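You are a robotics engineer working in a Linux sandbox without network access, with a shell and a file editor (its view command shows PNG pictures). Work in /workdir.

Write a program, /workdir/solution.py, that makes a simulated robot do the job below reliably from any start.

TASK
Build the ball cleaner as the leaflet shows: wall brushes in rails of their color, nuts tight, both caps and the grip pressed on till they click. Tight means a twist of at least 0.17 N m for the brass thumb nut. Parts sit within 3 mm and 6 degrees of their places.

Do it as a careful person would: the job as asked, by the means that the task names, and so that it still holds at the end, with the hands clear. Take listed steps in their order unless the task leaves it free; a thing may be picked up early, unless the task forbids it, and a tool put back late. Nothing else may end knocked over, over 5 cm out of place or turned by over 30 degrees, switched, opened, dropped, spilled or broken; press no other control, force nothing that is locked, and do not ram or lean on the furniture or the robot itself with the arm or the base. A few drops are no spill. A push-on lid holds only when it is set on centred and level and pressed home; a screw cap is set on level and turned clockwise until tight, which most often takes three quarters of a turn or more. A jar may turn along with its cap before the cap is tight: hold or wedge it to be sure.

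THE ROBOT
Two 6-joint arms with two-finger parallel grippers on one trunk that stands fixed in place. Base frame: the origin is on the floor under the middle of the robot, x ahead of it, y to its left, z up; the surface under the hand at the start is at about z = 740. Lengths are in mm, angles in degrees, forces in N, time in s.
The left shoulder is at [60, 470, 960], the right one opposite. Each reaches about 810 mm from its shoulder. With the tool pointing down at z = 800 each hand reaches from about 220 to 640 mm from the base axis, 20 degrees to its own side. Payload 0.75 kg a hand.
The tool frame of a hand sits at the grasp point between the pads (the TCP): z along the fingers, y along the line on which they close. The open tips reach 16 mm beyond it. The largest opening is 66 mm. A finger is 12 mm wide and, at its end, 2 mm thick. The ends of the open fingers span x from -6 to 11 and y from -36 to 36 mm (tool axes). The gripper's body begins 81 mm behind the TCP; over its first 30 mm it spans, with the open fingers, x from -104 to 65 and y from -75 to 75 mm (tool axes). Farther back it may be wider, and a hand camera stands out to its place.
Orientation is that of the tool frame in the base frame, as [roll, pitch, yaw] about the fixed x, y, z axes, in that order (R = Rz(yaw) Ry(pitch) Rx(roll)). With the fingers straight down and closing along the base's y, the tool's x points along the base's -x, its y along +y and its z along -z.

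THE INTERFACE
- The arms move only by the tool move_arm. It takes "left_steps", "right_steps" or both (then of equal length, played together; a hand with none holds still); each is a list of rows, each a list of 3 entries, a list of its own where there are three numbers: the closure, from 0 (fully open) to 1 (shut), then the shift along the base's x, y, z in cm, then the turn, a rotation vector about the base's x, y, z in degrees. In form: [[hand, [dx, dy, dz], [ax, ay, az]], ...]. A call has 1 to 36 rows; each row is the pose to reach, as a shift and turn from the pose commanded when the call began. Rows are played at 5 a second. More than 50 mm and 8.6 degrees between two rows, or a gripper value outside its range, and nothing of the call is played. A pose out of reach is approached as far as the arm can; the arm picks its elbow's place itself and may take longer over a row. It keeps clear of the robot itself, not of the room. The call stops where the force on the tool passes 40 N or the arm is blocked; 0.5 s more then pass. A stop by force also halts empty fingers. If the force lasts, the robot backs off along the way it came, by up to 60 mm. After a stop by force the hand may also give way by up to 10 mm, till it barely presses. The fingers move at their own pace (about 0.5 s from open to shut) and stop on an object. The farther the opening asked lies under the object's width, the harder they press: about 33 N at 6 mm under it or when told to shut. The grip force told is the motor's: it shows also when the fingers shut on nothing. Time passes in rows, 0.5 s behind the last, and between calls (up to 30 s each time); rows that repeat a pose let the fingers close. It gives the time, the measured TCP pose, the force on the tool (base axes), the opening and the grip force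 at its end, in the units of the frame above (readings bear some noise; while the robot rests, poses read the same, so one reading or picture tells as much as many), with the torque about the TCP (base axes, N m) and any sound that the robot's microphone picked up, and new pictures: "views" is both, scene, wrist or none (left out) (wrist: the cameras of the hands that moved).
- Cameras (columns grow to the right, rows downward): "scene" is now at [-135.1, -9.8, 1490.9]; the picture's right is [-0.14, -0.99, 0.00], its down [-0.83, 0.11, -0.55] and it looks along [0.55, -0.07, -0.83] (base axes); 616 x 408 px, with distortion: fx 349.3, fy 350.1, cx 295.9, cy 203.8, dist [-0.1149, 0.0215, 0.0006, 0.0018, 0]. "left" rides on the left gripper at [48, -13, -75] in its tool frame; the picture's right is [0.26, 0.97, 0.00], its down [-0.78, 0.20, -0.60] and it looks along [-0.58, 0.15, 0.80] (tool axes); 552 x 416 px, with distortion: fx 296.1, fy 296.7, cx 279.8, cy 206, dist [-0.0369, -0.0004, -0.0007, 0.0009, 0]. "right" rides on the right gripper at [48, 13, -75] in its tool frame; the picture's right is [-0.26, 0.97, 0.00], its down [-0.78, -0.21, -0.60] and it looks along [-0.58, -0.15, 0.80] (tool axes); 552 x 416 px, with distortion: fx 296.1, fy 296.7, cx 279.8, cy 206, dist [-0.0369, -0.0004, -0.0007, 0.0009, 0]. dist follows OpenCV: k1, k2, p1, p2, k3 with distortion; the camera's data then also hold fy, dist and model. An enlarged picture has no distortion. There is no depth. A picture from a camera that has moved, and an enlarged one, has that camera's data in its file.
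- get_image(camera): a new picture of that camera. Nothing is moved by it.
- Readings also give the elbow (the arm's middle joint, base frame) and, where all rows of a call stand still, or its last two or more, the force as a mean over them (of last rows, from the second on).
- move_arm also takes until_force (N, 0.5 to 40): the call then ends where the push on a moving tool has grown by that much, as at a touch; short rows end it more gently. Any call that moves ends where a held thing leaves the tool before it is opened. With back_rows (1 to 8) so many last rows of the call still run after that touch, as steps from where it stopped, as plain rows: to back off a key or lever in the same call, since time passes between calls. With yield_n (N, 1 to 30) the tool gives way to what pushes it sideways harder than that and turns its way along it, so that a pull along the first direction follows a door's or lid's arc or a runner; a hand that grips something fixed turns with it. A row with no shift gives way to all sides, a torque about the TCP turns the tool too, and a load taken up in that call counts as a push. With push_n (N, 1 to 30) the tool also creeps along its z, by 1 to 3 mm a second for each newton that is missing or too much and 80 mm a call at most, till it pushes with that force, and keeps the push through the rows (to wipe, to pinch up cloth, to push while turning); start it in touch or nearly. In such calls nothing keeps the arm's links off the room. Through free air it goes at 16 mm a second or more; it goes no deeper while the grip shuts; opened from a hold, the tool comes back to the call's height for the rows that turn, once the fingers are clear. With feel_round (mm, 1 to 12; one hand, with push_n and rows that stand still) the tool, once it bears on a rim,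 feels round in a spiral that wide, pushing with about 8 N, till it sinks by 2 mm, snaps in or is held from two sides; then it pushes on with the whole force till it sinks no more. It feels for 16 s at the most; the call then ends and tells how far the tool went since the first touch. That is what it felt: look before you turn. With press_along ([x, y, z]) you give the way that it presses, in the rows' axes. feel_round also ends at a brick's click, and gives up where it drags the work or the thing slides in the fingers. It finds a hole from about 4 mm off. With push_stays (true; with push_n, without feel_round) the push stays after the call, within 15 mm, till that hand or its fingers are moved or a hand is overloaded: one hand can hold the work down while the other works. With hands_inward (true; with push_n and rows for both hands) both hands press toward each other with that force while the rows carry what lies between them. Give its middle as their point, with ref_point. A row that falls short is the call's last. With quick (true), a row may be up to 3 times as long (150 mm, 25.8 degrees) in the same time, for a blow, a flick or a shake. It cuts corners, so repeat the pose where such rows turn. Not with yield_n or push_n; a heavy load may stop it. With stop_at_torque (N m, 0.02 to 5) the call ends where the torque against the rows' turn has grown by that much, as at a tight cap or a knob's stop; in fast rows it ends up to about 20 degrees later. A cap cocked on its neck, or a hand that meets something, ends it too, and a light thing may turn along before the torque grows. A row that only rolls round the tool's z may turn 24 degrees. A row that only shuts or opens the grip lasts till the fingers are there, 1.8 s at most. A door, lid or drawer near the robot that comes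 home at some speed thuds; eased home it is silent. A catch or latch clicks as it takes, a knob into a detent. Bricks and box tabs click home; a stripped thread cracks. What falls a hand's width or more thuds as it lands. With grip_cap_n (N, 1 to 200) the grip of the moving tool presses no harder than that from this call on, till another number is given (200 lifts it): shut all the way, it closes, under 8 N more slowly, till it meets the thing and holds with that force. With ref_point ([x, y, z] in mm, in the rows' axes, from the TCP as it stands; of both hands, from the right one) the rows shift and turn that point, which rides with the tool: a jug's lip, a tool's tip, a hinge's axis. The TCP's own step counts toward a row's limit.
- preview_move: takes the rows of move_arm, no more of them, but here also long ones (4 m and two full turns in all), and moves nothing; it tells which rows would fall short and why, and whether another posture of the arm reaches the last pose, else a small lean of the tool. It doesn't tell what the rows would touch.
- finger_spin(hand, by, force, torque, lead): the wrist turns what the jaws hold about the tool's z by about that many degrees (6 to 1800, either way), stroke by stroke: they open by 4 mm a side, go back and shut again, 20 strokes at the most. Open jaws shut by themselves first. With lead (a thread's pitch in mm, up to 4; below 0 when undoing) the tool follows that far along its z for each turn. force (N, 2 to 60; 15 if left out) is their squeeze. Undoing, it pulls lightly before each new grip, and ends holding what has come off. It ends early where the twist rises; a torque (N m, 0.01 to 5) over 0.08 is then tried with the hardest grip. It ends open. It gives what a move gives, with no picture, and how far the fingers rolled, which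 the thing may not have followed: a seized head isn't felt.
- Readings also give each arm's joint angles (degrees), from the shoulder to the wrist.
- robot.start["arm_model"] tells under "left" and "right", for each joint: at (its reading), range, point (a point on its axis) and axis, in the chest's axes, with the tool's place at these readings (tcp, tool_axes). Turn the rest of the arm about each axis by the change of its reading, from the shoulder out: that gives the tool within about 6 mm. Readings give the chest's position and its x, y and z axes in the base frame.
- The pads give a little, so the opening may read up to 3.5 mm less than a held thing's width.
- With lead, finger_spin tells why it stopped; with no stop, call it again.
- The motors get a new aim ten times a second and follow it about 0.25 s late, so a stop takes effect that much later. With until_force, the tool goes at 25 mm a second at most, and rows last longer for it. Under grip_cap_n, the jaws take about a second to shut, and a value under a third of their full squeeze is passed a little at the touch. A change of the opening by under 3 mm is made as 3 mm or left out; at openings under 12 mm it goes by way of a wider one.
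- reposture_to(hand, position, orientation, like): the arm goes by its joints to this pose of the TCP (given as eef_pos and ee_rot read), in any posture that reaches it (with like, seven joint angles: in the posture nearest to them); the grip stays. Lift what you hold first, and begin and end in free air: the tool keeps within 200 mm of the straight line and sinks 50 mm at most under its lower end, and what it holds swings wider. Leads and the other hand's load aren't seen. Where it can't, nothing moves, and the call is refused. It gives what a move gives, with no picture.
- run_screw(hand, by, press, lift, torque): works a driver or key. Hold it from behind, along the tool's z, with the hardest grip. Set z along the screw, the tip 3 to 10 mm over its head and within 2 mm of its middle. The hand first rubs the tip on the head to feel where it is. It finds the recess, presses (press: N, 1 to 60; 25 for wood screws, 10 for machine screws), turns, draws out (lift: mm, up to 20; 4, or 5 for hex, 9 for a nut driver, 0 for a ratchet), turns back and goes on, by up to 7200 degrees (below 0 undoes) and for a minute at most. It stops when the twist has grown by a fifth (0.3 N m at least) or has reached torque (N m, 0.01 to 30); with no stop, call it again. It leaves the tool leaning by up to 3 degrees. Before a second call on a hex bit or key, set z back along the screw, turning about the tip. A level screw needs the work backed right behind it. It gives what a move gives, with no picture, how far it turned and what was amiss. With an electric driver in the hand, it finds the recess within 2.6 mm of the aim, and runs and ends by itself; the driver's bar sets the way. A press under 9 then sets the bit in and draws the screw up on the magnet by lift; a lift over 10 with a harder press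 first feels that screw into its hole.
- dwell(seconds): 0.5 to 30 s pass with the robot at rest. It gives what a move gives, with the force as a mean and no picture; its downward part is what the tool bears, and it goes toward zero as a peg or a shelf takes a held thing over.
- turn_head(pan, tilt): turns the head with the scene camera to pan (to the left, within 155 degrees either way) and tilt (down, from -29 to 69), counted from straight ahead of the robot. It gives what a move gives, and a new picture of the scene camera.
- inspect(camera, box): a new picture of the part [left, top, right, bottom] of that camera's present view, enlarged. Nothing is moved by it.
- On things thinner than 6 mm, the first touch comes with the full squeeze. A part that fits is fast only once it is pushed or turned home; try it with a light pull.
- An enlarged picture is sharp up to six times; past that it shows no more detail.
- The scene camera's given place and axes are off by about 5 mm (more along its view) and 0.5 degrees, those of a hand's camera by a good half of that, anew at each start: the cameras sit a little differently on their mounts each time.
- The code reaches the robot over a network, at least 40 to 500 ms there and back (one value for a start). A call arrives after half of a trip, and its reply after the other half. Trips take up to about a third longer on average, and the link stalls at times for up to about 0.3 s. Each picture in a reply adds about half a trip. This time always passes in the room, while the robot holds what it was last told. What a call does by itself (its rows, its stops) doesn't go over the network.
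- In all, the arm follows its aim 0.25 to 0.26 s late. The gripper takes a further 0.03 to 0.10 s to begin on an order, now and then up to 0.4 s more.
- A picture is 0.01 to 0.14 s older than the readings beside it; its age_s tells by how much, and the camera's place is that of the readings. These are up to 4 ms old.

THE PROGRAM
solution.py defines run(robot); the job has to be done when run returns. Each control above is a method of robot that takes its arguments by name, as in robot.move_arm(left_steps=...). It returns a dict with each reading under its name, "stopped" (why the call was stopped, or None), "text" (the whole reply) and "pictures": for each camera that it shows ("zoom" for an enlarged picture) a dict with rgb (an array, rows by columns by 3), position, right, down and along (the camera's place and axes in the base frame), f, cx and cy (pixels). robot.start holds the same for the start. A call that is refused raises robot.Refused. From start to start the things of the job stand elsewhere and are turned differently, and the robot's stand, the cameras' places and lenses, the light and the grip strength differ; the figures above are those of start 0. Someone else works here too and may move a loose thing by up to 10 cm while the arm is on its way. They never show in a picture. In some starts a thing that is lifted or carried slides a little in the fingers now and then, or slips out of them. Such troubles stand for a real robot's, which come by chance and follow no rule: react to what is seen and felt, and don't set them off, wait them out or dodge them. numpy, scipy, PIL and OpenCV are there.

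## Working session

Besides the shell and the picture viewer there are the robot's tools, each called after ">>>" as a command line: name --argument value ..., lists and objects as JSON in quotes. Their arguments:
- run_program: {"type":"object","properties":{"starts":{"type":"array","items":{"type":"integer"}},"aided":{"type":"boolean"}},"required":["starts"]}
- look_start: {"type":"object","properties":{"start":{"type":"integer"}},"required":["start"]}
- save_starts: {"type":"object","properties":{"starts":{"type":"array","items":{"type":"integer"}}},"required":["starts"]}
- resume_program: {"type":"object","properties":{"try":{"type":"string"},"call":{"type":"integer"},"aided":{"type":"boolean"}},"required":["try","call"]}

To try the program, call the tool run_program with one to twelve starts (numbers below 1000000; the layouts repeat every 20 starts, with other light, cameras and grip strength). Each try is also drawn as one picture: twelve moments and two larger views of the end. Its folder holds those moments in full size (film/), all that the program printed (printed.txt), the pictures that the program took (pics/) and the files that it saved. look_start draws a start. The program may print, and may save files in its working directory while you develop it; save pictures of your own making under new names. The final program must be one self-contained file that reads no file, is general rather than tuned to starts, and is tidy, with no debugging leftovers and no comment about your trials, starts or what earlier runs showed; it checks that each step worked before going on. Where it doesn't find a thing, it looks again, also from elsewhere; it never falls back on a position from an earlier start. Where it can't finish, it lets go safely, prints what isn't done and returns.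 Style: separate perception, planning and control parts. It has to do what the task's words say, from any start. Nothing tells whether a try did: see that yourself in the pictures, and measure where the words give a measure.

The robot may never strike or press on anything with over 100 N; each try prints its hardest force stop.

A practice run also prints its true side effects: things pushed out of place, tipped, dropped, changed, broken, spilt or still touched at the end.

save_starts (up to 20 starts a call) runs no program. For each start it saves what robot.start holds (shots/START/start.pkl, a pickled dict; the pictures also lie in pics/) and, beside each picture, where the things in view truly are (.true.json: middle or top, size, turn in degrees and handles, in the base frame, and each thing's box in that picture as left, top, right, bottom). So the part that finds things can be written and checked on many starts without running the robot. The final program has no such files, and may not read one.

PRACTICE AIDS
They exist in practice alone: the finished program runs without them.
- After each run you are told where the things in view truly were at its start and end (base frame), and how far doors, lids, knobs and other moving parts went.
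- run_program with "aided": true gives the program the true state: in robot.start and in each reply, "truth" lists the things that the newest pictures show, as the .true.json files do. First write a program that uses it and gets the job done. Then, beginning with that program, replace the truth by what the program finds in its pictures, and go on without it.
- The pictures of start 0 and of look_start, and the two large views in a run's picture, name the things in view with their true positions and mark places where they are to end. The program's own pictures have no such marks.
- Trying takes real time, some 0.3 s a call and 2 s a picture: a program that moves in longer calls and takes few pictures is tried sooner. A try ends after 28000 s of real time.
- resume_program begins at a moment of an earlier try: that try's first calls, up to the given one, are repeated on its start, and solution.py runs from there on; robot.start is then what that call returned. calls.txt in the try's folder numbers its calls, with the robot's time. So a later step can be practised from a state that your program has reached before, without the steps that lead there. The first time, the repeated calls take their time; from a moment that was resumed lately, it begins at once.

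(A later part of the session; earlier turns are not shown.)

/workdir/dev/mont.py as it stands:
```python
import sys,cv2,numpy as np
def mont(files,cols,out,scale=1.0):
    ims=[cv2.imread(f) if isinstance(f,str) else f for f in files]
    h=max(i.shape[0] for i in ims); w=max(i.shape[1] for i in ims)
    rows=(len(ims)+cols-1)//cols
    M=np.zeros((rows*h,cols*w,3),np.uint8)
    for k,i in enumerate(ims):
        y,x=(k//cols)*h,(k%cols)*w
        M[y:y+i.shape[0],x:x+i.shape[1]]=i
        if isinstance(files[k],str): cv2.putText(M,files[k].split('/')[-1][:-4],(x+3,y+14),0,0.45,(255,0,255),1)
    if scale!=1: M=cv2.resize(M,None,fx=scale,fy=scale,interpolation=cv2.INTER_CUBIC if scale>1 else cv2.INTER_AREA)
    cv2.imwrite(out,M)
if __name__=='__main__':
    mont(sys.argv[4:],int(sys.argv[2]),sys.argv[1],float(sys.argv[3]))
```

```bash
cd /workdir && awk '/STEP crank/{f=1} f' runs/021_start11/say.txt | cut -c1-230 | head -120
```

```text
[536 883.3] ######## STEP crank
[536 883.3] ===== APPROACH crank right [  0. -16.   9.] yaw -90 lean 0 tilt 0 w 22.5 at [ 461. -253.  747.]
[537 889.3] move r by [ 120.1  267.  -154.8] off [-2.2  0.4 -4.6] Fz 2.1 w 41.0
[537 889.3] move l by [ 46.  572.7  97.1] off [2.  0.2 3.5] Fz 1.4 w 37.7
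[538 889.3]   fit right board+ share 0.66 n 351 twist [ 0.  -1.7  0.4  0.2  0.2  1.1] 0.1s 
[538 889.3]   fit right crank share 0.67 n 196 twist [ 0.2  0.   0.  -0.  -0.  -0.4] 0.1s 
[539 891.2] move r by [  1.8  -0.3 -20.5] off [1.1 0.1 1.2] Fz 2.2 w 41.0
[540 891.2]   fit right board+ share 0.65 n 345 twist [-0.6 -0.2  1.2 -0.1  0.3 -0.1] 0.1s 
[540 891.2]   fit right crank share 0.70 n 194 twist [ 0.3  0.1  0.1 -0.   0.  -0.5] 0.1s 
[541 893.2] move r by [ -0.6   0.2 -26.5] off [ 1.  -0.9  0.6] Fz 2.5 w 41.0
[542 894.2] move r by [-1.1  0.8 -0.7] off [-0.8 -1.7 -0.6] Fz 1.7 w 41.0
[543 895.3] move r by [0.8 1.7 0.6] off [ 1.1 -0.3  0.9] Fz -3.5 w 41.0
[544 896.8] grip right 0 -> 21.4 32.5 [ 6.2  2.6 -0.2]
[545 898.9]    >> move_arm stopped in row 4 (right hand): the held thing left the tool; the commanded pose is now the measured one || stopped in row 4 (right hand): the held thing left the tool; the commanded pose is now the measu
[545 898.9] move r by [-0. -0. 28.] off [ 0.1  0.1 -0.1] Fz 0.2 w 0.0
[545 898.9] MISHAP the crank slipped out of the fingers
[546 902.8] move r by [-119.4 -268.5  174.4] off [0.9 2.9 1.4] Fz 0.9 w 0.0
[548 904.0]   fit scene tub+ share 0.65 n 235 twist [-2.4 -0.5  2.9  0.1  0.1 -0.1] 0.2s 
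[549 904.0]   fit scene board+ share 0.80 n 470 twist [-1.7  3.1 -1.2  0.2 -0.2  0. ] 0.1s 
[549 904.0]   fit scene grip share 0.81 n 104 twist [-3.2  2.1 -3.7  0.1 -0.1  0. ] 0.0s 
[549 904.0]   fit scene shaft cap share 0.86 n 59 twist [-3.5  1.5 -4.  -0.1 -0.1  0. ] 0.0s 
[550 904.0]   fit scene board share 0.63 n 307 twist [-0.2  2.3 -1.6 -0.5 -0.1  0.2] 0.1s 
[550 904.0] SURVEY 1s missing ['crank'] board [ 566. -288.  739.] -178; board [550. 313. 739.] 1; tub [295. -34. 739.] 5; grip [ 470. -401.  747.] -178; shaft cap [ 525. -227.  748.] -178
[554 904.0]   SIGHT crank 1.14 [ 471. -283.  749.] y-2 t0 | 1.14 [ 470. -283.  750.] y-1 t0 | 1.12 [ 470. -283.  749.] y-2 t0 | 1.02 [ 478. -290.  749.] y-23 t90
[554 904.0]   fit scene crank share 0.76 n 215 twist [-2.1  0.7  1.5  0.3  0.1  0.4] 0.1s 
[554 904.0]   HUNT crank [ 462. -253.] True [ 470.8 -252.9  750.1] tilt 15 12s
[554 904.0]     TRUE {'name': 'crank arm', 'centre': [473.0, -281.0, 769.0], 'size': [83.0, 24.0, 36.0], 'yaw': -92.0, 'tilt': 17, 'foot_top_z': [748.0, 790.0]}
[554 904.0] ===== APPROACH crank right [  0. -16.   9.] yaw -90 lean 0 tilt 15 w 22.5 at [ 471. -253.  750.]
[555 922.0] move r by [ 131.9  266.  -153.6] off [-4.2 -1.9 -4.3] Fz 0.8 w 40.0
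[556 922.0]   fit right board+ share 0.59 n 328 twist [ 1.  -2.9  0.9  0.1  0.2  0.7] 0.1s 
[556 922.0]   fit right crank share 0.74 n 175 twist [ 0.1 -0.3 -1.3 -0.8  0.  -1. ] 0.1s 
[557 924.0] move r by [  2.5   3.9 -20.8] off [ 1.7 -0.9  0.2] Fz 1.3 w 40.0
[558 925.0] move r by [-1.6  0.8 -0.2] off [ 0.9 -1.5  0.1] Fz -1.4 w 40.0
[559 926.1] move r by [-0.9  1.5 -0.1] off [ 0.  -0.3  0.3] Fz -3.1 w 40.0
[560 926.1]   fit right board+ share 0.66 n 344 twist [0.2 0.1 0.2 0.  0.1 0.1] 0.1s 
[560 926.1]   fit right crank share 0.70 n 192 twist [ 0.  -0.1 -0.2 -0.1  0.1 -0.2] 0.1s 
[561 928.0] move r by [ -0.3   0.1 -26.3] off [1.  0.  1.3] Fz 1.8 w 40.0
[562 929.5] grip right 0 -> 21.2 33.1 [5.3 0.9 3.7]
[563 931.0] move r by [ 0. -0. 28.] off [-1.  -0.3 -1.2] Fz -4.6 w 21.2
[564 931.0]   fit right crank share 0.65 n 163 twist [ 0.5  1.4  2.1  0.8 -1.  -1. ] 0.1s 
[564 931.0]   in hand [ 0.5  1.2  1.4  0.8 -1.  -0.9]
[565 933.1]    >> move_arm stopped in row 3 (right hand): the held thing left the tool; the commanded pose is now the measured one || stopped in row 3 (right hand): the held thing left the tool; the commanded pose is now the measu
[565 933.1] move r by [-175.9  218.2  120.4] off [ 176.7 -218.3  -47.2] Fz 0.4 w 0.0
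[565 933.1] MISHAP the crank slipped out of the fingers
[566 937.0] move r by [-131.4 -268.3  101.7] off [ 2.3 -1.3  1.5] Fz 1.4 w 0.0
[568 938.2]   fit scene tub+ share 0.65 n 234 twist [-1.6 -0.8  2.3  0.   0.   0. ] 0.1s 
[569 938.2]   fit scene board+ share 0.81 n 470 twist [ 0.2  0.4 -1.   0.  -0.1  0.2] 0.1s 
[569 938.2]   fit scene grip share 0.83 n 104 twist [-3.3  2.2 -3.8  0.  -0.1  0. ] 0.0s 
[569 938.2]   fit scene shaft cap share 0.87 n 59 twist [-3.1  1.3 -3.6 -0.  -0.1  0. ] 0.0s 
[570 938.2]   fit scene board share 0.62 n 307 twist [ 0.   0.6 -1.  -0.2 -0.1  0.1] 0.1s 
[570 938.2] SURVEY 1s missing ['crank'] board [ 566. -287.  739.] -178; board [549. 314. 739.] 1; tub [294. -34. 740.] 5; grip [ 470. -401.  747.] -178; shaft cap [ 525. -226.  748.] -178
[574 938.2]   SIGHT crank -0.03 [ 490. -274.  747.] y-15 t90 | -0.03 [ 489. -274.  748.] y-15 t90 | -0.19 [ 467. -268.  747.] y-16 t90 | -0.25 [ 484. -275.  747.] y-27 t0
[574 938.2]   HUNT crank [ 471. -252.] False [ 471.4 -251.7  851.2] tilt 14 10s
[574 938.2]     TRUE {'name': 'crank arm', 'centre': [491.0, -275.0, 759.0], 'size': [83.0, 24.0, 36.0], 'yaw': -107.0, 'tilt': 90, 'foot_top_z': [746.0, 773.0]}
[578 938.2]   SIGHT crank 0.91 [225.  49. 748.] y-85 t90 | 0.88 [202.  47. 748.] y-85 t90 | 0.87 [ 275. -125.  738.] y96 t90 | 0.87 [201.  47. 740.] y-85 t90
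[578 938.2]   HUNT crank [310   0] False [ 471.4 -251.7  851.2] tilt 14 12s
[582 938.2]   SIGHT crank -0.17 [197. 518. 736.] y-0 t90 | -0.22 [195. 491. 737.] y-179 t90 | -0.25 [195. 517. 737.] y-179 t90 | -0.44 [245. 596. 739.] y-92 t90
[582 938.2]   HUNT crank [310 390] False [ 471.4 -251.7  851.2] tilt 14 13s
[586 938.2]   SIGHT crank -0.46 [ 176. -483.  741.] y89 t90 | -0.55 [ 191. -468.  737.] y-131 t90 | -0.66 [ 163. -465.  739.] y37 t0 | -0.67 [ 169. -567.  739.] y24 t90
[586 938.2]   HUNT crank [ 310 -390] False [ 471.4 -251.7  851.2] tilt 14 9s
[590 938.2]   SIGHT crank -0.31 [ 777. -156.  737.] y-97 t90 | -0.33 [ 763. -154.  739.] y-97 t90 | -0.37 [785. 210. 737.] y155 t90 | -0.39 [786. 104. 738.] y151 t90
[590 938.2]   HUNT crank [610   0] False [ 471.4 -251.7  851.2] tilt 14 14s
[594 938.2]   SIGHT crank -0.29 [765. 243. 738.] y-79 t90 | -0.34 [791. 249. 738.] y-79 t90 | -0.34 [785. 210. 737.] y155 t90 | -0.36 [737. 218. 740.] y-169 t90
[594 938.2]   HUNT crank [610 390] False [ 471.4 -251.7  851.2] tilt 14 13s
[598 938.2]   SIGHT crank -0.03 [ 490. -274.  747.] y-16 t90 | -0.03 [ 490. -274.  747.] y-16 t90 | -0.19 [ 467. -268.  747.] y-15 t90 | -0.20 [ 467. -268.  747.] y-16 t90
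[598 938.2]   HUNT crank [ 610 -390] False [ 471.4 -251.7  851.2] tilt 14 13s
[598 938.2]     TRUE {'name': 'crank arm', 'centre': [491.0, -275.0, 759.0], 'size': [83.0, 24.0, 36.0], 'yaw': -107.0, 'tilt': 90, 'foot_top_z': [746.0, 773.0]}
[599 1033.4] move r by [106.8 278.9 -31.8] off [-3.2 -2.5 -4.1] Fz -1.3 w 66.0
[600 1033.4]   fit right board+ share 0.75 n 354 twist [-0.5 -0.6 -1.1  0.  -0.1 -0.3] 0.1s 
[600 1033.4]   fit right board share 0.00 n 0 twist [ 0.  0.  0. -0. -0.  0.] 0.0s REJECTED
[600 1033.4]   fit right tub+ share 0.82 n 50 twist [-0.8 -1.  -0.9 -0.  -0.  -0. ] 0.0s 
[600 1033.4]   SIGHT crank 0.00 [ 435. -346.  748.] y-178 t90 | -0.20 [ 436. -368.  748.] y2 t90 | -0.40 [ 417. -342.  739.] y179 t0 | -0.44 [ 405. -135.  739.] y-87 t90
[600 1033.4]   HUNT crank [ 471. -252.] False [ 471.4 -251.7  851.2] tilt 14 3s
[600 1033.4]     TRUE {'name': 'crank arm', 'centre': [491.0, -275.0, 759.0], 'size': [83.0, 24.0, 36.0], 'yaw': -107.0, 'tilt': 90, 'foot_top_z': [746.0, 773.0]}
[601 1039.6] move r by [-164.8  211.7    2.8] off [ 1.1 -0.5  0.7] Fz -1.9 w 66.0
[602 1039.6]   fit right board+ share 0.72 n 134 twist [-0.1  3.4  1.3  0.4  0.  -0.2] 0.1s 
[602 1039.6]   fit right board share 0.90 n 306 twist [-0.9  0.4  2.1  0.1  0.1  0. ] 0.0s 
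[602 1039.6]   fit right tub+ share 0.85 n 115 twist [ 0.4  0.1 -0.2 -0.  -0.1  0.2] 0.0s 
[602 1039.6]   SIGHT crank -0.22 [220. -26. 831.] y-175 t90 | -0.26 [184.   8. 743.] y7 t0 | -0.38 [185.   6. 748.] y-179 t0 | -0.43 [180.  24. 741.] y8 t0
[602 1039.6]   HUNT crank [294. -34.] False [ 471.4 -251.7  851.2] tilt 14 3s
[603 1045.1] move r by [135.1   1.8   0.7] off [-1.6  1.7 -0.7] Fz -2.7 w 66.0
[604 1045.1]   fit right board+ share 0.76 n 150 twist [ 0.5  0.1 -0.7 -0.1  0.  -0.2] 0.1s 
[604 1045.1]   fit right board share 0.92 n 147 twist [-1.2 -0.  -1.5 -0.2  0.   0.1] 0.0s 
[604 1045.1]   fit right tub+ share 0.77 n 223 twist [ 0.1  0.3 -0.4  0.  -0.   0. ] 0.1s 
[604 1045.1]   SIGHT crank 0.94 [385. -55. 748.] y-175 t90 | -0.07 [386. -69. 748.] y5 t90 | -0.21 [413. -96. 737.] y5 t90 | -0.26 [410. -60. 739.] y-175 t90
[604 1045.1]   HUNT crank [434. -34.] False [ 471.4 -251.7  851.2] tilt 14 3s
[605 1053.4] move l by [ -60.9 -414.7  -32.9] off [ 0.6  1.1 -6.3] Fz -0.8 w 65.8
[605 1053.4] move r by [ -75.7 -490.4   29.8] off [4.3 1.4 5.3] Fz 1.2 w 66.0
[606 1053.4]   fit left board+ share 0.82 n 435 twist [-0.7  2.1  2.1  0.3 -0.2  0.1] 0.1s 
[606 1053.4]   fit left board share 0.97 n 55 twist [ 1.8 -0.9  0.1 -0.  -0.1 -0. ] 0.0s 
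[606 1053.4]   fit left tub+ share 0.60 n 156 twist [ 0.   0.2  0.1 -0.1  0.1  0. ] 0.1s 
[606 1053.4]   SIGHT crank -0.34 [183.   3. 739.] y8 t0 | -0.38 [184.   8. 739.] y-176 t0 | -0.38 [197.  11. 739.] y-175 t90 | -0.41 [183.  15. 743.] y-171 t0
[606 1053.4]   HUNT crank [294. 106.] False [ 471.4 -251.7  851.2] tilt 14 3s
[607 1061.1] move r by [-66.4 347.8 -35. ] off [-1.3 -3.1 -4.9] Fz -0.7 w 66.0
[607 1061.1] move l by [ 61.5 413.9  36.2] off [ 0.1 -1.5  4.9] Fz 1.0 w 65.8
[608 1061.1]   fit right board+ share 0.95 n 108 twist [-0.9  2.   0.8  0.2  0.1 -0.1] 0.1s 
[608 1061.1]   fit right board share 0.86 n 222 twist [ 0.   0.2  0.7  0.   0.2 -0. ] 0.0s 
[608 1061.1]   fit right tub+ share 0.68 n 172 twist [-0.2  0.9  0.4 -0.   0.2 -0.2] 0.1s 
[608 1061.1]   SIGHT crank 0.78 [185. -81. 736.] y-175 t90 | 0.72 [184. -88. 737.] y5 t90 | -0.30 [ 214. -106.  746.] y5 t90 | -0.32 [ 188. -113.  739.] y5 t90
[608 1061.1]   HUNT crank [ 294. -174.] False [ 471.4 -251.7  851.2] tilt 14 3s
[608 1061.1]     TRUE {'name': 'crank arm', 'centre': [491.0, -275.0, 759.0], 'size': [83.0, 24.0, 36.0], 'yaw': -107.0, 'tilt': 90, 'foot_top_z': [746.0, 773.0]}
[609 1067.8] move r by [ 266.2 -100.8    6.1] off [0.1 2.3 0.5] Fz -2.6 w 66.0
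[610 1067.8]   fit right board+ share 0.85 n 143 twist [ 0.5 -3.  -0.9  0.   0.2  0.1] 0.1s 
[610 1067.8]   fit right board share 0.00 n 0 twist [ 0.  0.  0. -0.  0.  0.] 0.0s REJECTED
[610 1067.8]   fit right tub+ share 0.00 n 0 twist [ 0.  0.  0. -0. -0.  0.] 0.0s REJECTED
[610 1067.8]   SIGHT crank 
[610 1067.8]   HUNT crank [ 566. -287.] False [ 471.4 -251.7  851.2] tilt 14 2s
[610 1067.8]     TRUE {'name': 'crank arm', 'centre': [491.0, -275.0, 759.0], 'size': [83.0, 24.0, 36.0], 'yaw': -107.0, 'tilt': 90, 'foot_top_z': [746.0, 773.0]}
[611 1073.0] move l by [ 185.  -217.9  -34.5] off [-2.3  1.  -3.5] Fz -1.3 w 65.8
[611 1073.0] move r by [-202.2 -245.6   28.1] off [0.7 0.2 4.1] Fz 1.0 w 66.0
[612 1073.0]   fit left board+ share 0.00 n 0 twist [ 0.  0.  0. -0. -0.  0.] 0.0s REJECTED
[612 1073.0]   fit left board share 0.85 n 85 twist [ 0.9 -2.1 -1.3 -0.2 -0.1 -0.1] 0.1s 
[612 1073.0]   fit left tub+ share 0.00 n 0 twist [ 0.  0.  0. -0.  0.  0.] 0.0s REJECTED
[612 1073.0]   SIGHT crank 
[612 1073.0]   HUNT crank [549. 314.] False [ 471.4 -251.7  851.2] tilt 14 2s
[613 1078.0] move l by [-182.5  217.5   32.5] off [ 2.  -2.6  3.6] Fz 1.2 w 65.8
[615 1079.3]   fit scene tub+ share 0.66 n 239 twist [ 0.1 -0.7  2.6 -0.  -0.  -0. ] 0.2s 
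[616 1079.3]   fit scene board+ share 0.84 n 470 twist [-0.8 -0.2 -2.  -0.1 -0.1  0.1] 0.1s 
[616 1079.3]   fit scene grip share 0.83 n 104 twist [-2.8  2.  -3.4  0.  -0.   0. ] 0.0s 
[616 1079.3]   fit scene shaft cap share 0.90 n 59 twist [-3.4  1.5 -3.9 -0.  -0.1  0. ] 0.0s 
```

```bash
cd /workdir && awk '/STEP crank/{f=1} f' runs/021_start11/say.txt | cut -c1-230 | tail -n +121 | head -20;  awk '/STEP crank/{f=1} f' runs/021_start7/say.txt | grep -E "MISHAP|rotor|LOWERED|APPROACH|SURVEY" | cut -c1-150 | awk 'NR>24' | head -70; grep -E "TRUTH rotor" runs/021_start7/say.txt | cut -c1-150; cat src/b_parts.py
```

```text
[617 1079.3]   fit scene board share 0.71 n 307 twist [ 1.1  0.2 -1.2 -0.1 -0.  -0. ] 0.1s 
[617 1079.3] SURVEY 1s missing ['crank'] board [ 566. -287.  739.] -178; board [549. 314. 739.] 1; tub [295. -34. 740.] 5; grip [ 470. -401.  748.] -178; shaft cap [ 526. -227.  748.] -178
[621 1079.3]   SIGHT crank 0.02 [ 490. -274.  748.] y-16 t90 | 0.01 [ 491. -275.  747.] y-16 t90 | -0.17 [ 468. -269.  746.] y-16 t90 | -0.18 [ 470. -269.  745.] y-17 t90
[621 1079.3]   HUNT crank [ 471. -252.] False [ 471.4 -251.7  851.2] tilt 14 11s
[621 1079.3]     TRUE {'name': 'crank arm', 'centre': [491.0, -275.0, 759.0], 'size': [83.0, 24.0, 36.0], 'yaw': -107.0, 'tilt': 90, 'foot_top_z': [746.0, 773.0]}
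[625 1079.3]   SIGHT crank 0.93 [205.  50. 740.] y176 t0 | 0.89 [203.  64. 739.] y178 t0 | 0.86 [232.  50. 749.] y95 t90 | 0.84 [203.  40. 739.] y178 t0
[625 1079.3]   HUNT crank [310   0] False [ 471.4 -251.7  851.2] tilt 14 12s
[629 1079.3]   SIGHT crank -0.45 [219. 590. 739.] y93 t0 | -0.48 [231. 563. 739.] y-178 t90 | -0.58 [232. 556. 738.] y2 t90 | -0.68 [207. 511. 739.] y0 t90
[629 1079.3]   HUNT crank [310 390] False [ 471.4 -251.7  851.2] tilt 14 12s
[633 1079.3]   SIGHT crank 0.94 [ 213. -315.  739.] y0 t90 | 0.87 [ 240. -341.  738.] y2 t90 | 0.86 [ 240. -319.  739.] y0 t90 | 0.85 [ 240. -310.  739.] y-2 t90
[633 1079.3]   HUNT crank [ 310 -390] False [ 471.4 -251.7  851.2] tilt 14 11s
[637 1079.3]   SIGHT crank -0.33 [ 768. -156.  739.] y-98 t90 | -0.34 [773. 202. 736.] y-44 t0 | -0.36 [785. 208. 737.] y154 t90 | -0.37 [761. 188. 739.] y132 t0
[637 1079.3]   HUNT crank [610   0] False [ 471.4 -251.7  851.2] tilt 14 13s
[641 1079.3]   SIGHT crank -0.26 [774. 244. 737.] y-80 t90 | -0.30 [776. 244. 738.] y-80 t90 | -0.30 [755. 240. 740.] y-79 t90 | -0.36 [755. 204. 738.] y149 t90
[641 1079.3]   HUNT crank [610 390] False [ 471.4 -251.7  851.2] tilt 14 13s
[645 1079.3]   SIGHT crank 1.00 [ 766. -165.  740.] y-98 t90 | 0.01 [ 490. -275.  747.] y-16 t90 | 0.00 [ 491. -275.  747.] y-16 t90 | -0.18 [ 469. -269.  746.] y-15 t90
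[645 1079.3]   fit scene crank share 0.83 n 194 twist [-1.2 14.4 10.1  0.3  0.1 -0.9] 0.0s 
[645 1079.3]   HUNT crank [ 610 -390] True [ 807.6 -177.1  750.4] tilt 95 13s
[645 1079.3]     TRUE {'name': 'crank arm', 'centre': [491.0, -275.0, 759.0], 'size': [83.0, 24.0, 36.0], 'yaw': -107.0, 'tilt': 90, 'foot_top_z': [746.0, 773.0]}
[645 1079.3] HALT no hand can bring the crank to its place
[576 995.8]   LOWERED crank [0.7 1.8 9.3] [ 0.7 -0.3 -0.1] F [ 0.4 -0.8  8.6]
[578 998.3]   LOWERED crank [0.7 1.4 9.4] [ 0.6 -0.3  0.1] F [-1.7 -2.8  5.8]
[578 998.3] MISHAP the crank does not go in
[583 1004.3] SURVEY 1s missing [] board [578. 303. 740.] -0; board [ 578. -281.  740.] -180; tub [292. -38. 740.] 5; crank [ 325. -538.  957.] 89; gri
[585 1010.3]   fit right rotor share 0.66 n 58 twist [-1.8 -0.5  0.4 -1.3  2.4  2. ] 0.0s 
[587 1012.5]   fit right rotor share 0.00 n 7 twist [0. 0. 0. 0. 0. 0.] 0.0s REJECTED
[590 1016.9]   LOWERED crank [ 1.   2.9 16.5] [ 0.6 -0.2 -0. ] F [ 2.3  1.8 10.4]
[593 1020.6]   LOWERED crank [ 0.2  1.  16.2] [ 0.2 -0.1  0.1] F [1.7 2.8 7.2]
[596 1024.4]   LOWERED crank [ 0.4  1.2 16.3] [ 0.4 -0.3  0.1] F [0.9 2.1 8.6]
[598 1025.7]   fit right rotor share 0.00 n 9 twist [0. 0. 0. 0. 0. 0.] 0.0s REJECTED
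[600 1028.8]   LOWERED crank [ 1.4  0.2 16.8] [ 0.4 -0.2  0. ] F [2.7 3.6 8.3]
[603 1032.6]   LOWERED crank [-0.5 -0.7 16.6] [ 0.4 -0.2 -0.2] F [-1.9 -4.7  5.3]
[606 1036.4]   LOWERED crank [-0.1  0.  16.6] [ 0.6 -0.2  0.2] F [1.8 2.7 7.6]
[608 1037.7]   fit right rotor share 0.00 n 8 twist [0. 0. 0. 0. 0. 0.] 0.0s REJECTED
[610 1040.8]   LOWERED crank [ 0.6  1.7 16.4] [ 0.4 -0.2 -0. ] F [1.1 1.1 7.3]
[613 1044.5]   LOWERED crank [-0.3  1.  16.5] [ 0.5 -0.2 -0. ] F [3.4 4.7 9.2]
[616 1048.4]   LOWERED crank [ 1.1  0.7 16.5] [ 0.6 -0.2  0.1] F [2.4 3.3 9. ]
[618 1049.8]   fit right rotor share 0.00 n 8 twist [0. 0. 0. 0. 0. 0.] 0.0s REJECTED
[620 1052.7]   LOWERED crank [-1.   2.2 16.6] [ 0.3 -0.1  0. ] F [1.8 3.2 7.8]
[625 1059.1]   LOWERED crank [-0.3 -1.   8.9] [ 0.5 -0.2 -0.2] F [ 1.9  1.7 12.3]
[627 1061.5]   LOWERED crank [0.5 1.2 9.3] [ 0.4 -0.1 -0. ] F [ 1.4  2.6 12.6]
[629 1062.7]   fit right rotor share 0.59 n 25 twist [-0.   0.  -0.1  0.   0.1  0.2] 0.0s 
[630 1064.7]   LOWERED crank [0.6 1.4 8.6] [ 0.5 -0.2 -0.1] F [-0.2 -1.1  7.3]
[632 1067.1]   LOWERED crank [0.8 1.5 8.8] [ 0.6 -0.2 -0.1] F [ 0.7  2.6 11.8]
[634 1069.6]   LOWERED crank [1.3 1.1 8.7] [ 0.5 -0.3 -0.1] F [1.6 0.3 8. ]
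[636 1070.7]   fit right rotor share 0.54 n 20 twist [-0.2  0.  -0.  -0.2 -0.1 -0. ] 0.0s 
[637 1072.7]   LOWERED crank [0.8 1.  8.8] [0.5 0.  0. ] F [-0.6 -0.3  6.3]
[639 1075.1]   LOWERED crank [1.3 1.  9. ] [ 0.4 -0.2 -0.1] F [2.2 2.6 5.9]
[641 1077.5]   LOWERED crank [1.  1.4 9.1] [ 0.6 -0.3  0. ] F [0.3 1.2 6.4]
[641 1077.5] MISHAP the crank does not go in
[646 1083.5] SURVEY 1s missing [] board [578. 303. 740.] -0; board [ 578. -281.  740.] -180; tub [292. -38. 740.] 5; crank [ 325. -539.  958.] 89; gri
[648 1089.8]   fit right rotor share 0.61 n 34 twist [ 0.3 -0.4  0.3 -0.2  0.   0.7] 0.0s 
[650 1091.8]   fit right rotor share 0.45 n 22 twist [ 0.2 -0.3  1.1  0.3  0.1  0.1] 0.0s REJECTED
[653 1096.2]   LOWERED crank [ 0.9  3.2 16.3] [ 0.8 -0.4  0. ] F [ 3.2  5.1 11. ]
[656 1100.0]   LOWERED crank [-0.2  1.1 16.2] [ 0.6 -0.3  0.1] F [0.8 2.5 8.3]
[659 1103.8]   LOWERED crank [ 0.8  0.3 16.2] [ 0.3 -0.3  0.1] F [3.1 3.2 9.1]
[661 1105.2]   fit right rotor share 0.00 n 10 twist [0. 0. 0. 0. 0. 0.] 0.0s REJECTED
[663 1108.1]   LOWERED crank [ 0.9 -0.2 16.1] [ 0.4 -0.4  0.1] F [ 0.3 -0.2  6.9]
[667 1113.3]   LOWERED crank [ 0.8  2.7 16.5] [ 1.  -0.5 -0. ] F [0.3 0.  9.6]
[670 1117.1]   LOWERED crank [-0.3 -0.5 15.9] [ 0.4 -0.2  0.2] F [1.1 3.1 9.7]
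[672 1118.4]   fit right rotor share 0.00 n 10 twist [0. 0. 0. 0. 0. 0.] 0.0s REJECTED
[674 1121.4]   LOWERED crank [ 0.2  0.9 16.7] [ 0.4 -0.2 -0. ] F [0.5 1.4 6.1]
[677 1125.2]   LOWERED crank [-1.  -0.3 16.4] [ 0.2 -0.1  0.1] F [0.9 0.4 8.7]
[681 1130.2]   LOWERED crank [ 1.3  1.3 16.5] [ 0.9 -0.3  0. ] F [ 2.1  3.6 11.1]
[683 1131.6]   fit right rotor share 0.00 n 8 twist [0. 0. 0. 0. 0. 0.] 0.0s REJECTED
[685 1134.7]   LOWERED crank [ 0.4  1.6 16.1] [ 0.3 -0.2 -0.1] F [ 1.8  2.1 10.3]
[689 1139.8]   LOWERED crank [-1.3 -1.4  8.5] [ 0.2 -0.  -0. ] F [0.9 1.9 6.5]
[691 1142.4]   LOWERED crank [0.5 1.5 8.8] [ 0.6 -0.3  0. ] F [ 0.7  1.9 11. ]
[693 1143.5]   fit right rotor share 0.59 n 19 twist [ 0.1 -0.  -0.2  0.  -0.2 -0. ] 0.0s 
[694 1145.5]   LOWERED crank [0.9 1.5 8.5] [ 0.4 -0.1  0.1] F [2.9 2.7 9.7]
[696 1147.9]   LOWERED crank [1.2 1.5 8.8] [ 0.6 -0.3  0.1] F [ 2.2  2.5 10.8]
[698 1150.5]   LOWERED crank [1.1 1.3 8.8] [ 0.7 -0.3 -0. ] F [0.9 1.2 7.9]
[700 1151.7]   fit right rotor share 0.58 n 23 twist [-0.3 -0.2 -0.2  0.3 -0.4  0.2] 0.0s 
[701 1153.5]   LOWERED crank [1.7 0.9 8.8] [ 0.3 -0.1 -0.3] F [1.  0.5 7.5]
[703 1156.0]   LOWERED crank [1.7 1.1 8.9] [ 0.3 -0.2 -0. ] F [2.1 1.6 8.9]
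[705 1158.4]   LOWERED crank [1.5 1.7 8.8] [ 0.4 -0.2 -0. ] F [2.1 3.3 8.3]
[705 1158.4] MISHAP the crank does not go in
[710 1164.4] SURVEY 1s missing [] board [578. 303. 740.] -0; board [ 578. -281.  740.] -180; tub [293. -38. 740.] 5; crank [ 325. -539.  958.] 90; gri
[712 1170.7]   fit right rotor share 0.54 n 39 twist [ 0.3  0.1  0.7  0.1 -0.   0.2] 0.0s 
[714 1172.8]   fit right rotor share 0.00 n 11 twist [0. 0. 0. 0. 0. 0.] 0.0s REJECTED
[717 1177.1]   LOWERED crank [ 1.8  2.4 16.6] [ 0.8 -0.5 -0. ] F [ 2.6  4.4 11.1]
[720 1180.9]   LOWERED crank [-0.1  0.6 16.2] [ 0.6 -0.3  0.2] F [ 0.1 -0.2  7.2]
[723 1184.7]   LOWERED crank [-0.3  0.5 16.1] [ 0.3 -0.2  0.1] F [1.2 2.6 7.1]
[725 1186.1]   fit right rotor share 0.40 n 14 twist [ 0.   0.4  0.2  0.1  0.  -0.1] 0.0s REJECTED
[727 1189.1]   LOWERED crank [ 0.9  0.7 16.3] [ 0.3 -0.3 -0. ] F [1.2 1.9 9.2]
[730 1192.9]   LOWERED crank [-0.   1.2 16.3] [ 0.5 -0.3 -0. ] F [2.9 3.6 8.4]
[733 1196.7]   LOWERED crank [ 0.6 -0.7 16.1] [ 0.5 -0.4  0. ] F [0.9 0.9 5.1]
[735 1198.0]   fit right rotor share 0.00 n 6 twist [0. 0. 0. 0. 0. 0.] 0.0s REJECTED
[737 1201.0]   LOWERED crank [ 0.6  0.5 16.1] [ 0.4 -0.2 -0. ] F [1.2 1.1 7.2]
[740 1204.8]   LOWERED crank [-1.1 -0.5 15.8] [ 0.4 -0.3  0.1] F [2.2 1.7 6.7]
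[181 297.9]    TRUTH rotor [ 0.2 -0.1 40. ] -1.0 {'tilt': 0, 'foot_top_z': [780.0, 868.0]}
[483 868.1]    TRUTH rotor [ 0.2 -0.1 40. ] -1.0 {'tilt': 0, 'foot_top_z': [780.0, 868.0]}
[521 924.2]    TRUTH rotor [ 0.2 -0.1 40. ] -1.0 {'tilt': 0, 'foot_top_z': [780.0, 868.0]}
[816 1301.0]    TRUTH rotor [-0.8  0.6 40. ] -3.0 {'tilt': 1, 'foot_top_z': [780.0, 869.0]}
# =============================================================================
# The kit: shapes of the parts, their seats in the leaflet, and the robot's hand
# =============================================================================

STUDS = [polar(88, angle) for angle in (0, -110, 110)]
RAILS = {135: "red", -135: "blue", -45: "red", 45: "blue"}
PORT = (-46, 0)
CRANK_PIN, CRANK_TOP = (0, -62.5), 10
FLOOR, RAIL_TOP, RIM, POST_TOP, STUD_TOP = 16, 64, 78, 57, 103


# Each colour beside the table's: its tint, how far that may be off, and its least and most brightness.
Colour = namedtuple("Colour", "tint slack dark bright")
COLOURS = {
    "wood": Colour((1.17, 1.03, 0.81), 0.13, 0.55, 1.2), "cream": Colour((1.05, 1.02, 0.94), 0.09, 1.0, 1.5),
    "black": Colour((1.03, 1.0, 0.97), 0.35, 0.0, 0.4), "grey": Colour((1.05, 1.0, 0.95), 0.18, 0.15, 0.9),
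    "steel": Colour((1.04, 1.0, 0.96), 0.17, 0.45, 0.85), "brass": Colour((1.5, 1.12, 0.37), 0.22, 0.3, 0.8),
    "yellow": Colour((1.43, 1.17, 0.4), 0.3, 0.1, 0.6), "orange": Colour((1.73, 0.92, 0.35), 0.25, 0.25, 0.8),
    "red": Colour((1.9, 0.62, 0.48), 0.33, 0.08, 0.7), "blue": Colour((0.52, 0.88, 1.6), 0.42, 0.08, 0.75),
    "teal": Colour((0.47, 1.28, 1.25), 0.27, 0.2, 0.85), "green": Colour((0.66, 1.45, 0.89), 0.18, 0.3, 0.65),
    "dark green": Colour((0.74, 1.31, 0.95), 0.3, 0.05, 0.5),
}


def tub_shapes():
    shapes = [rounded([(x, y, 19.5) for x in (-75.5, 75.5) for y in (-75.5, 75.5)], 0, 8, "dark green"),
              Round(74.5, 8, 72.5, "dark green"), Round(79, 72.5, RIM, "dark green"), Round(70, FLOOR, RIM),
              Round(4, FLOOR, POST_TOP - 4, "steel")]
    for at in STUDS:
        shapes += [Round(11, 8, RIM, "dark green", at), Round(3, RIM, STUD_TOP - 1, "steel", at)]
    heights = (FLOOR, RAIL_TOP)
    for angle, colour in RAILS.items():
        shapes += [block((56.5, 69.5), (-24.5, 24.5), heights, colour, angle),
                   block((59.75, 66.25), (-20.25, 20.25), heights, None, angle),
                   block((55, 60), (-16, 16), heights, None, angle)]
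    return shapes


def ears(colour):
    return [shape for at in STUDS for shape in (Round(11, 0, 5, colour, at), Round(3.9, 0, 5, None, at))]


def wall_brush(colour, bristles):
    return [block((-3, 3), (-20, 20), (0, 60), colour),
            block((-13, -3), (-12, 12), (4, 48), bristles, edges=False)]


def rotor_shapes():
    paddles = [block((0, 44), (-1.75, 1.75), (1, 28), "orange", angle) for angle in (60, 180, -60)]
    return paddles + [Round(10.5, 0, 30, "orange"), Round(6, 30, 69, "steel"),
                      block((-4.25, 4.25), (-4.25, 4.25), (69, 79.5), "steel"), Round(3, 79.5, 87.5, "steel")]


# `period` is the turn after which a thing looks the same again: 0 for a round one.
# `share` is the least share of its outline that shows as edges in a picture.
Kind = namedtuple("Kind", "period share model")
KINDS = {
    "board": Kind(180, 0.38, Model([block((-140, 140), (-160, 160), (0, 9), "wood")], 6, 1.5)),
    "tub": Kind(360, 0.42, Model(tub_shapes(), 3, 1)),
    "floor brush": Kind(0, 0.48, Model([Round(47, 0, 2.5, "black"), Round(45, 2.5, 13, "yellow", edges=False),
                                        Round(11.5, 2.5, 24, "black"), Round(4.4, 0, 24)])),
    "red wall brush": Kind(360, 0.48, Model(wall_brush("red", "black"))),
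    "blue wall brush": Kind(360, 0.48, Model(wall_brush("blue", "grey"))),
    "rotor": Kind(360, 0.48, Model(rotor_shapes())),
    "seal ring": Kind(360, 0.48, Model([Round(79.5, 0, 5, "black"), Round(70.3, 0, 5)] + ears("black"), 3)),
    "lid": Kind(360, 0.4, Model([Round(79, 0, 5, "cream"), Round(10.2, 0, 5), Round(25, 5, 17, "cream", PORT),
                                 Round(22, 0, 17, None, PORT)] + ears("cream"), 3)),
    "nut": Kind(0, 0.56, Model([Round(6.75, 0, 7, "brass"), Round(12.4, 7, 17, "brass"), Round(3.7, 0, 14)], 2)),
    "port cap": Kind(0, 0.58, Model([Round(29, 0, 11.5, "green"), Round(27, 11.5, 13, "green", edges=False),
                                     Round(25.5, 0, 9)])),
    "bushing": Kind(0, 0.6, Model([Round(9.5, 0, 6.5, "teal"), Round(14.9, 6.5, 19, "teal"), Round(6.4, 0, 19)], 2)),
    "crank": Kind(360, 0.47, Model([rounded([(0, 0, 12), (*CRANK_PIN, 9)], 0, 10, "steel"),
                                    block((-4.6, 4.6), (-4.6, 4.6), (0, 10)), Round(4, 10, 34, "steel", CRANK_PIN)], 2)),
    "shaft cap": Kind(0, 0.6, Model([Round(10.3, 0, 12.5, "black"), Round(5, 12.5, 15.5, "black", edges=False)], 2)),
    "grip": Kind(0, 0.56, Model([Round(10.8, 0, 31, "red"), Round(12.4, 31, 37, "red"),
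                                 Round(6, 37, 40, "red", edges=False), Round(4.5, 0, 26)], 2)),
}
KIT = ["board", "board", "tub", "lid", "seal ring", "floor brush", "rotor", *["red wall brush", "blue wall brush"] * 2,
       "port cap", "crank", "grip", "bushing", "nut", "nut", "nut", "shaft cap"]
# The rotor looks the same after a third of a turn, but for its square.
LOOKALIKES = {"rotor": ((0, 120, -120), Model([block((-4.25, 4.25), (-4.25, 4.25), (69, 79.5), "steel")], 1))}
ON_PEGS = {"seal ring": 12, "lid": 12}
# The ways in which a fallen part comes to rest: toward which side it tips, and how far.
TIPS = {
    "red wall brush": [(0, 90), (180, 90)], "blue wall brush": [(0, 90), (180, 90)],
    "rotor": [(0, 108), (120, 108), (-120, 108)], "crank": [(0, 90), (180, 90)], "grip": [(0, 87)],
    "nut": [(0, 51), (0, 90), (0, 180)], "bushing": [(0, 50), (0, 90), (0, 180)],
    "port cap": [(0, 90), (0, 180)], "shaft cap": [(0, 90), (0, 180)],
}


def rests(name):
    """The poses in which a part can lie, each over the middle of its patch of ground."""
    poses = []
    for side, angle in [(0, 0)] * ("wall brush" not in name) + TIPS.get(name, []):
        rotation = turn((*polar(angle, side + 90), 0))
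        points = KINDS[name].model.hull @ rotation.T
        poses.append(pose(-np.r_[(points.min(0) + points.max(0))[:2] / 2, points[:, 2].min()], rotation))
    return poses


def finger(side):
    """The blade and the root of one finger, from the middle of its pad."""
    def mirrored(points):
        return [(x, side * y, z) for x, y, z in points]

    blade = [(x, y, 17.7) for x in (-2.2, 8.8) for y in (0, 3)]
    blade += [(x, y, -41.3) for x, y in ((21.3, 0), (-21.7, 3), (21.3, 26), (-21.7, 26))]
    lines = (((7.9, 0.3, 16.7), (-1.5, 0.3, 16.7)), ((7.9, 1.5, 16.7), (16.9, 16.9, -24.3)),
             ((-1.5, 0, 16.7), (-15.6, 3.8, -24.3)))
    root = [(x, y, z) for y in (3, 36)
            for x, z in ((19, -35), (27, -41), (32, -54), (32, -79), (-28, -79), (-20, -39))]
    return Wedge(mirrored(blade), [mirrored(line) for line in lines]), Wedge(mirrored(root))


FINGERS = {side: finger(side) for side in (-1, 1)}


def fingers(width):
    return [(lump, pose((0, side * width / 2, 0))) for side in (-1, 1) for lump in FINGERS[side]]


def box(xs, ys, zs):
    return Wedge([(x, y, z) for x in xs for y in ys for z in zs])


PALM = [box((-104, 65), (-40, 40), (-81, -150)), box((-35, 35), (-75, 75), (-75, -125)),
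        box((-40, 40), (-40, 40), (-125, -235)), box((35, 70), (-35, 35), (-62, -90))]
TRUNK = box((-300, 142), (-650, 650), (870, 902))
DOWN = pose(rotation=np.diag([-1.0, 1.0, -1.0]))
PINCH = np.array([3.0, 0.0, 11.0])
TIP = 6.7
OPEN = 66.0


def hand_pose(spot, yaw=0.0, lean=0.0):
    """The tool's pose with the fingers' pinch at a spot; it leans toward its camera."""
    return upright(*spot, yaw) @ pose(rotation=turn((0, -lean, 0))) @ DOWN @ pose(-PINCH)
```

```bash
cd /workdir && python3 dev/mont.py /tmp/m.png 2 0.6 runs/021_start7/o_532_right.jpg runs/021_start7/o_534_right.jpg runs/021_start7/o_545_right.jpg runs/021_start7/o_566_right.jpg; ls runs/021_start11/o_57* runs/021_start11/o_6*
```

```text
runs/021_start11/o_570_scene.jpg
runs/021_start11/o_600_right.jpg
runs/021_start11/o_602_right.jpg
runs/021_start11/o_604_right.jpg
runs/021_start11/o_606_left.jpg
runs/021_start11/o_608_right.jpg
runs/021_start11/o_610_right.jpg
runs/021_start11/o_612_left.jpg
runs/021_start11/o_615_scene.jpg
runs/021_start11/o_616_scene.jpg
runs/021_start11/o_617_scene.jpg
runs/021_start11/o_645_scene.jpg
runs/021_start11/o_646_scene.jpg
```

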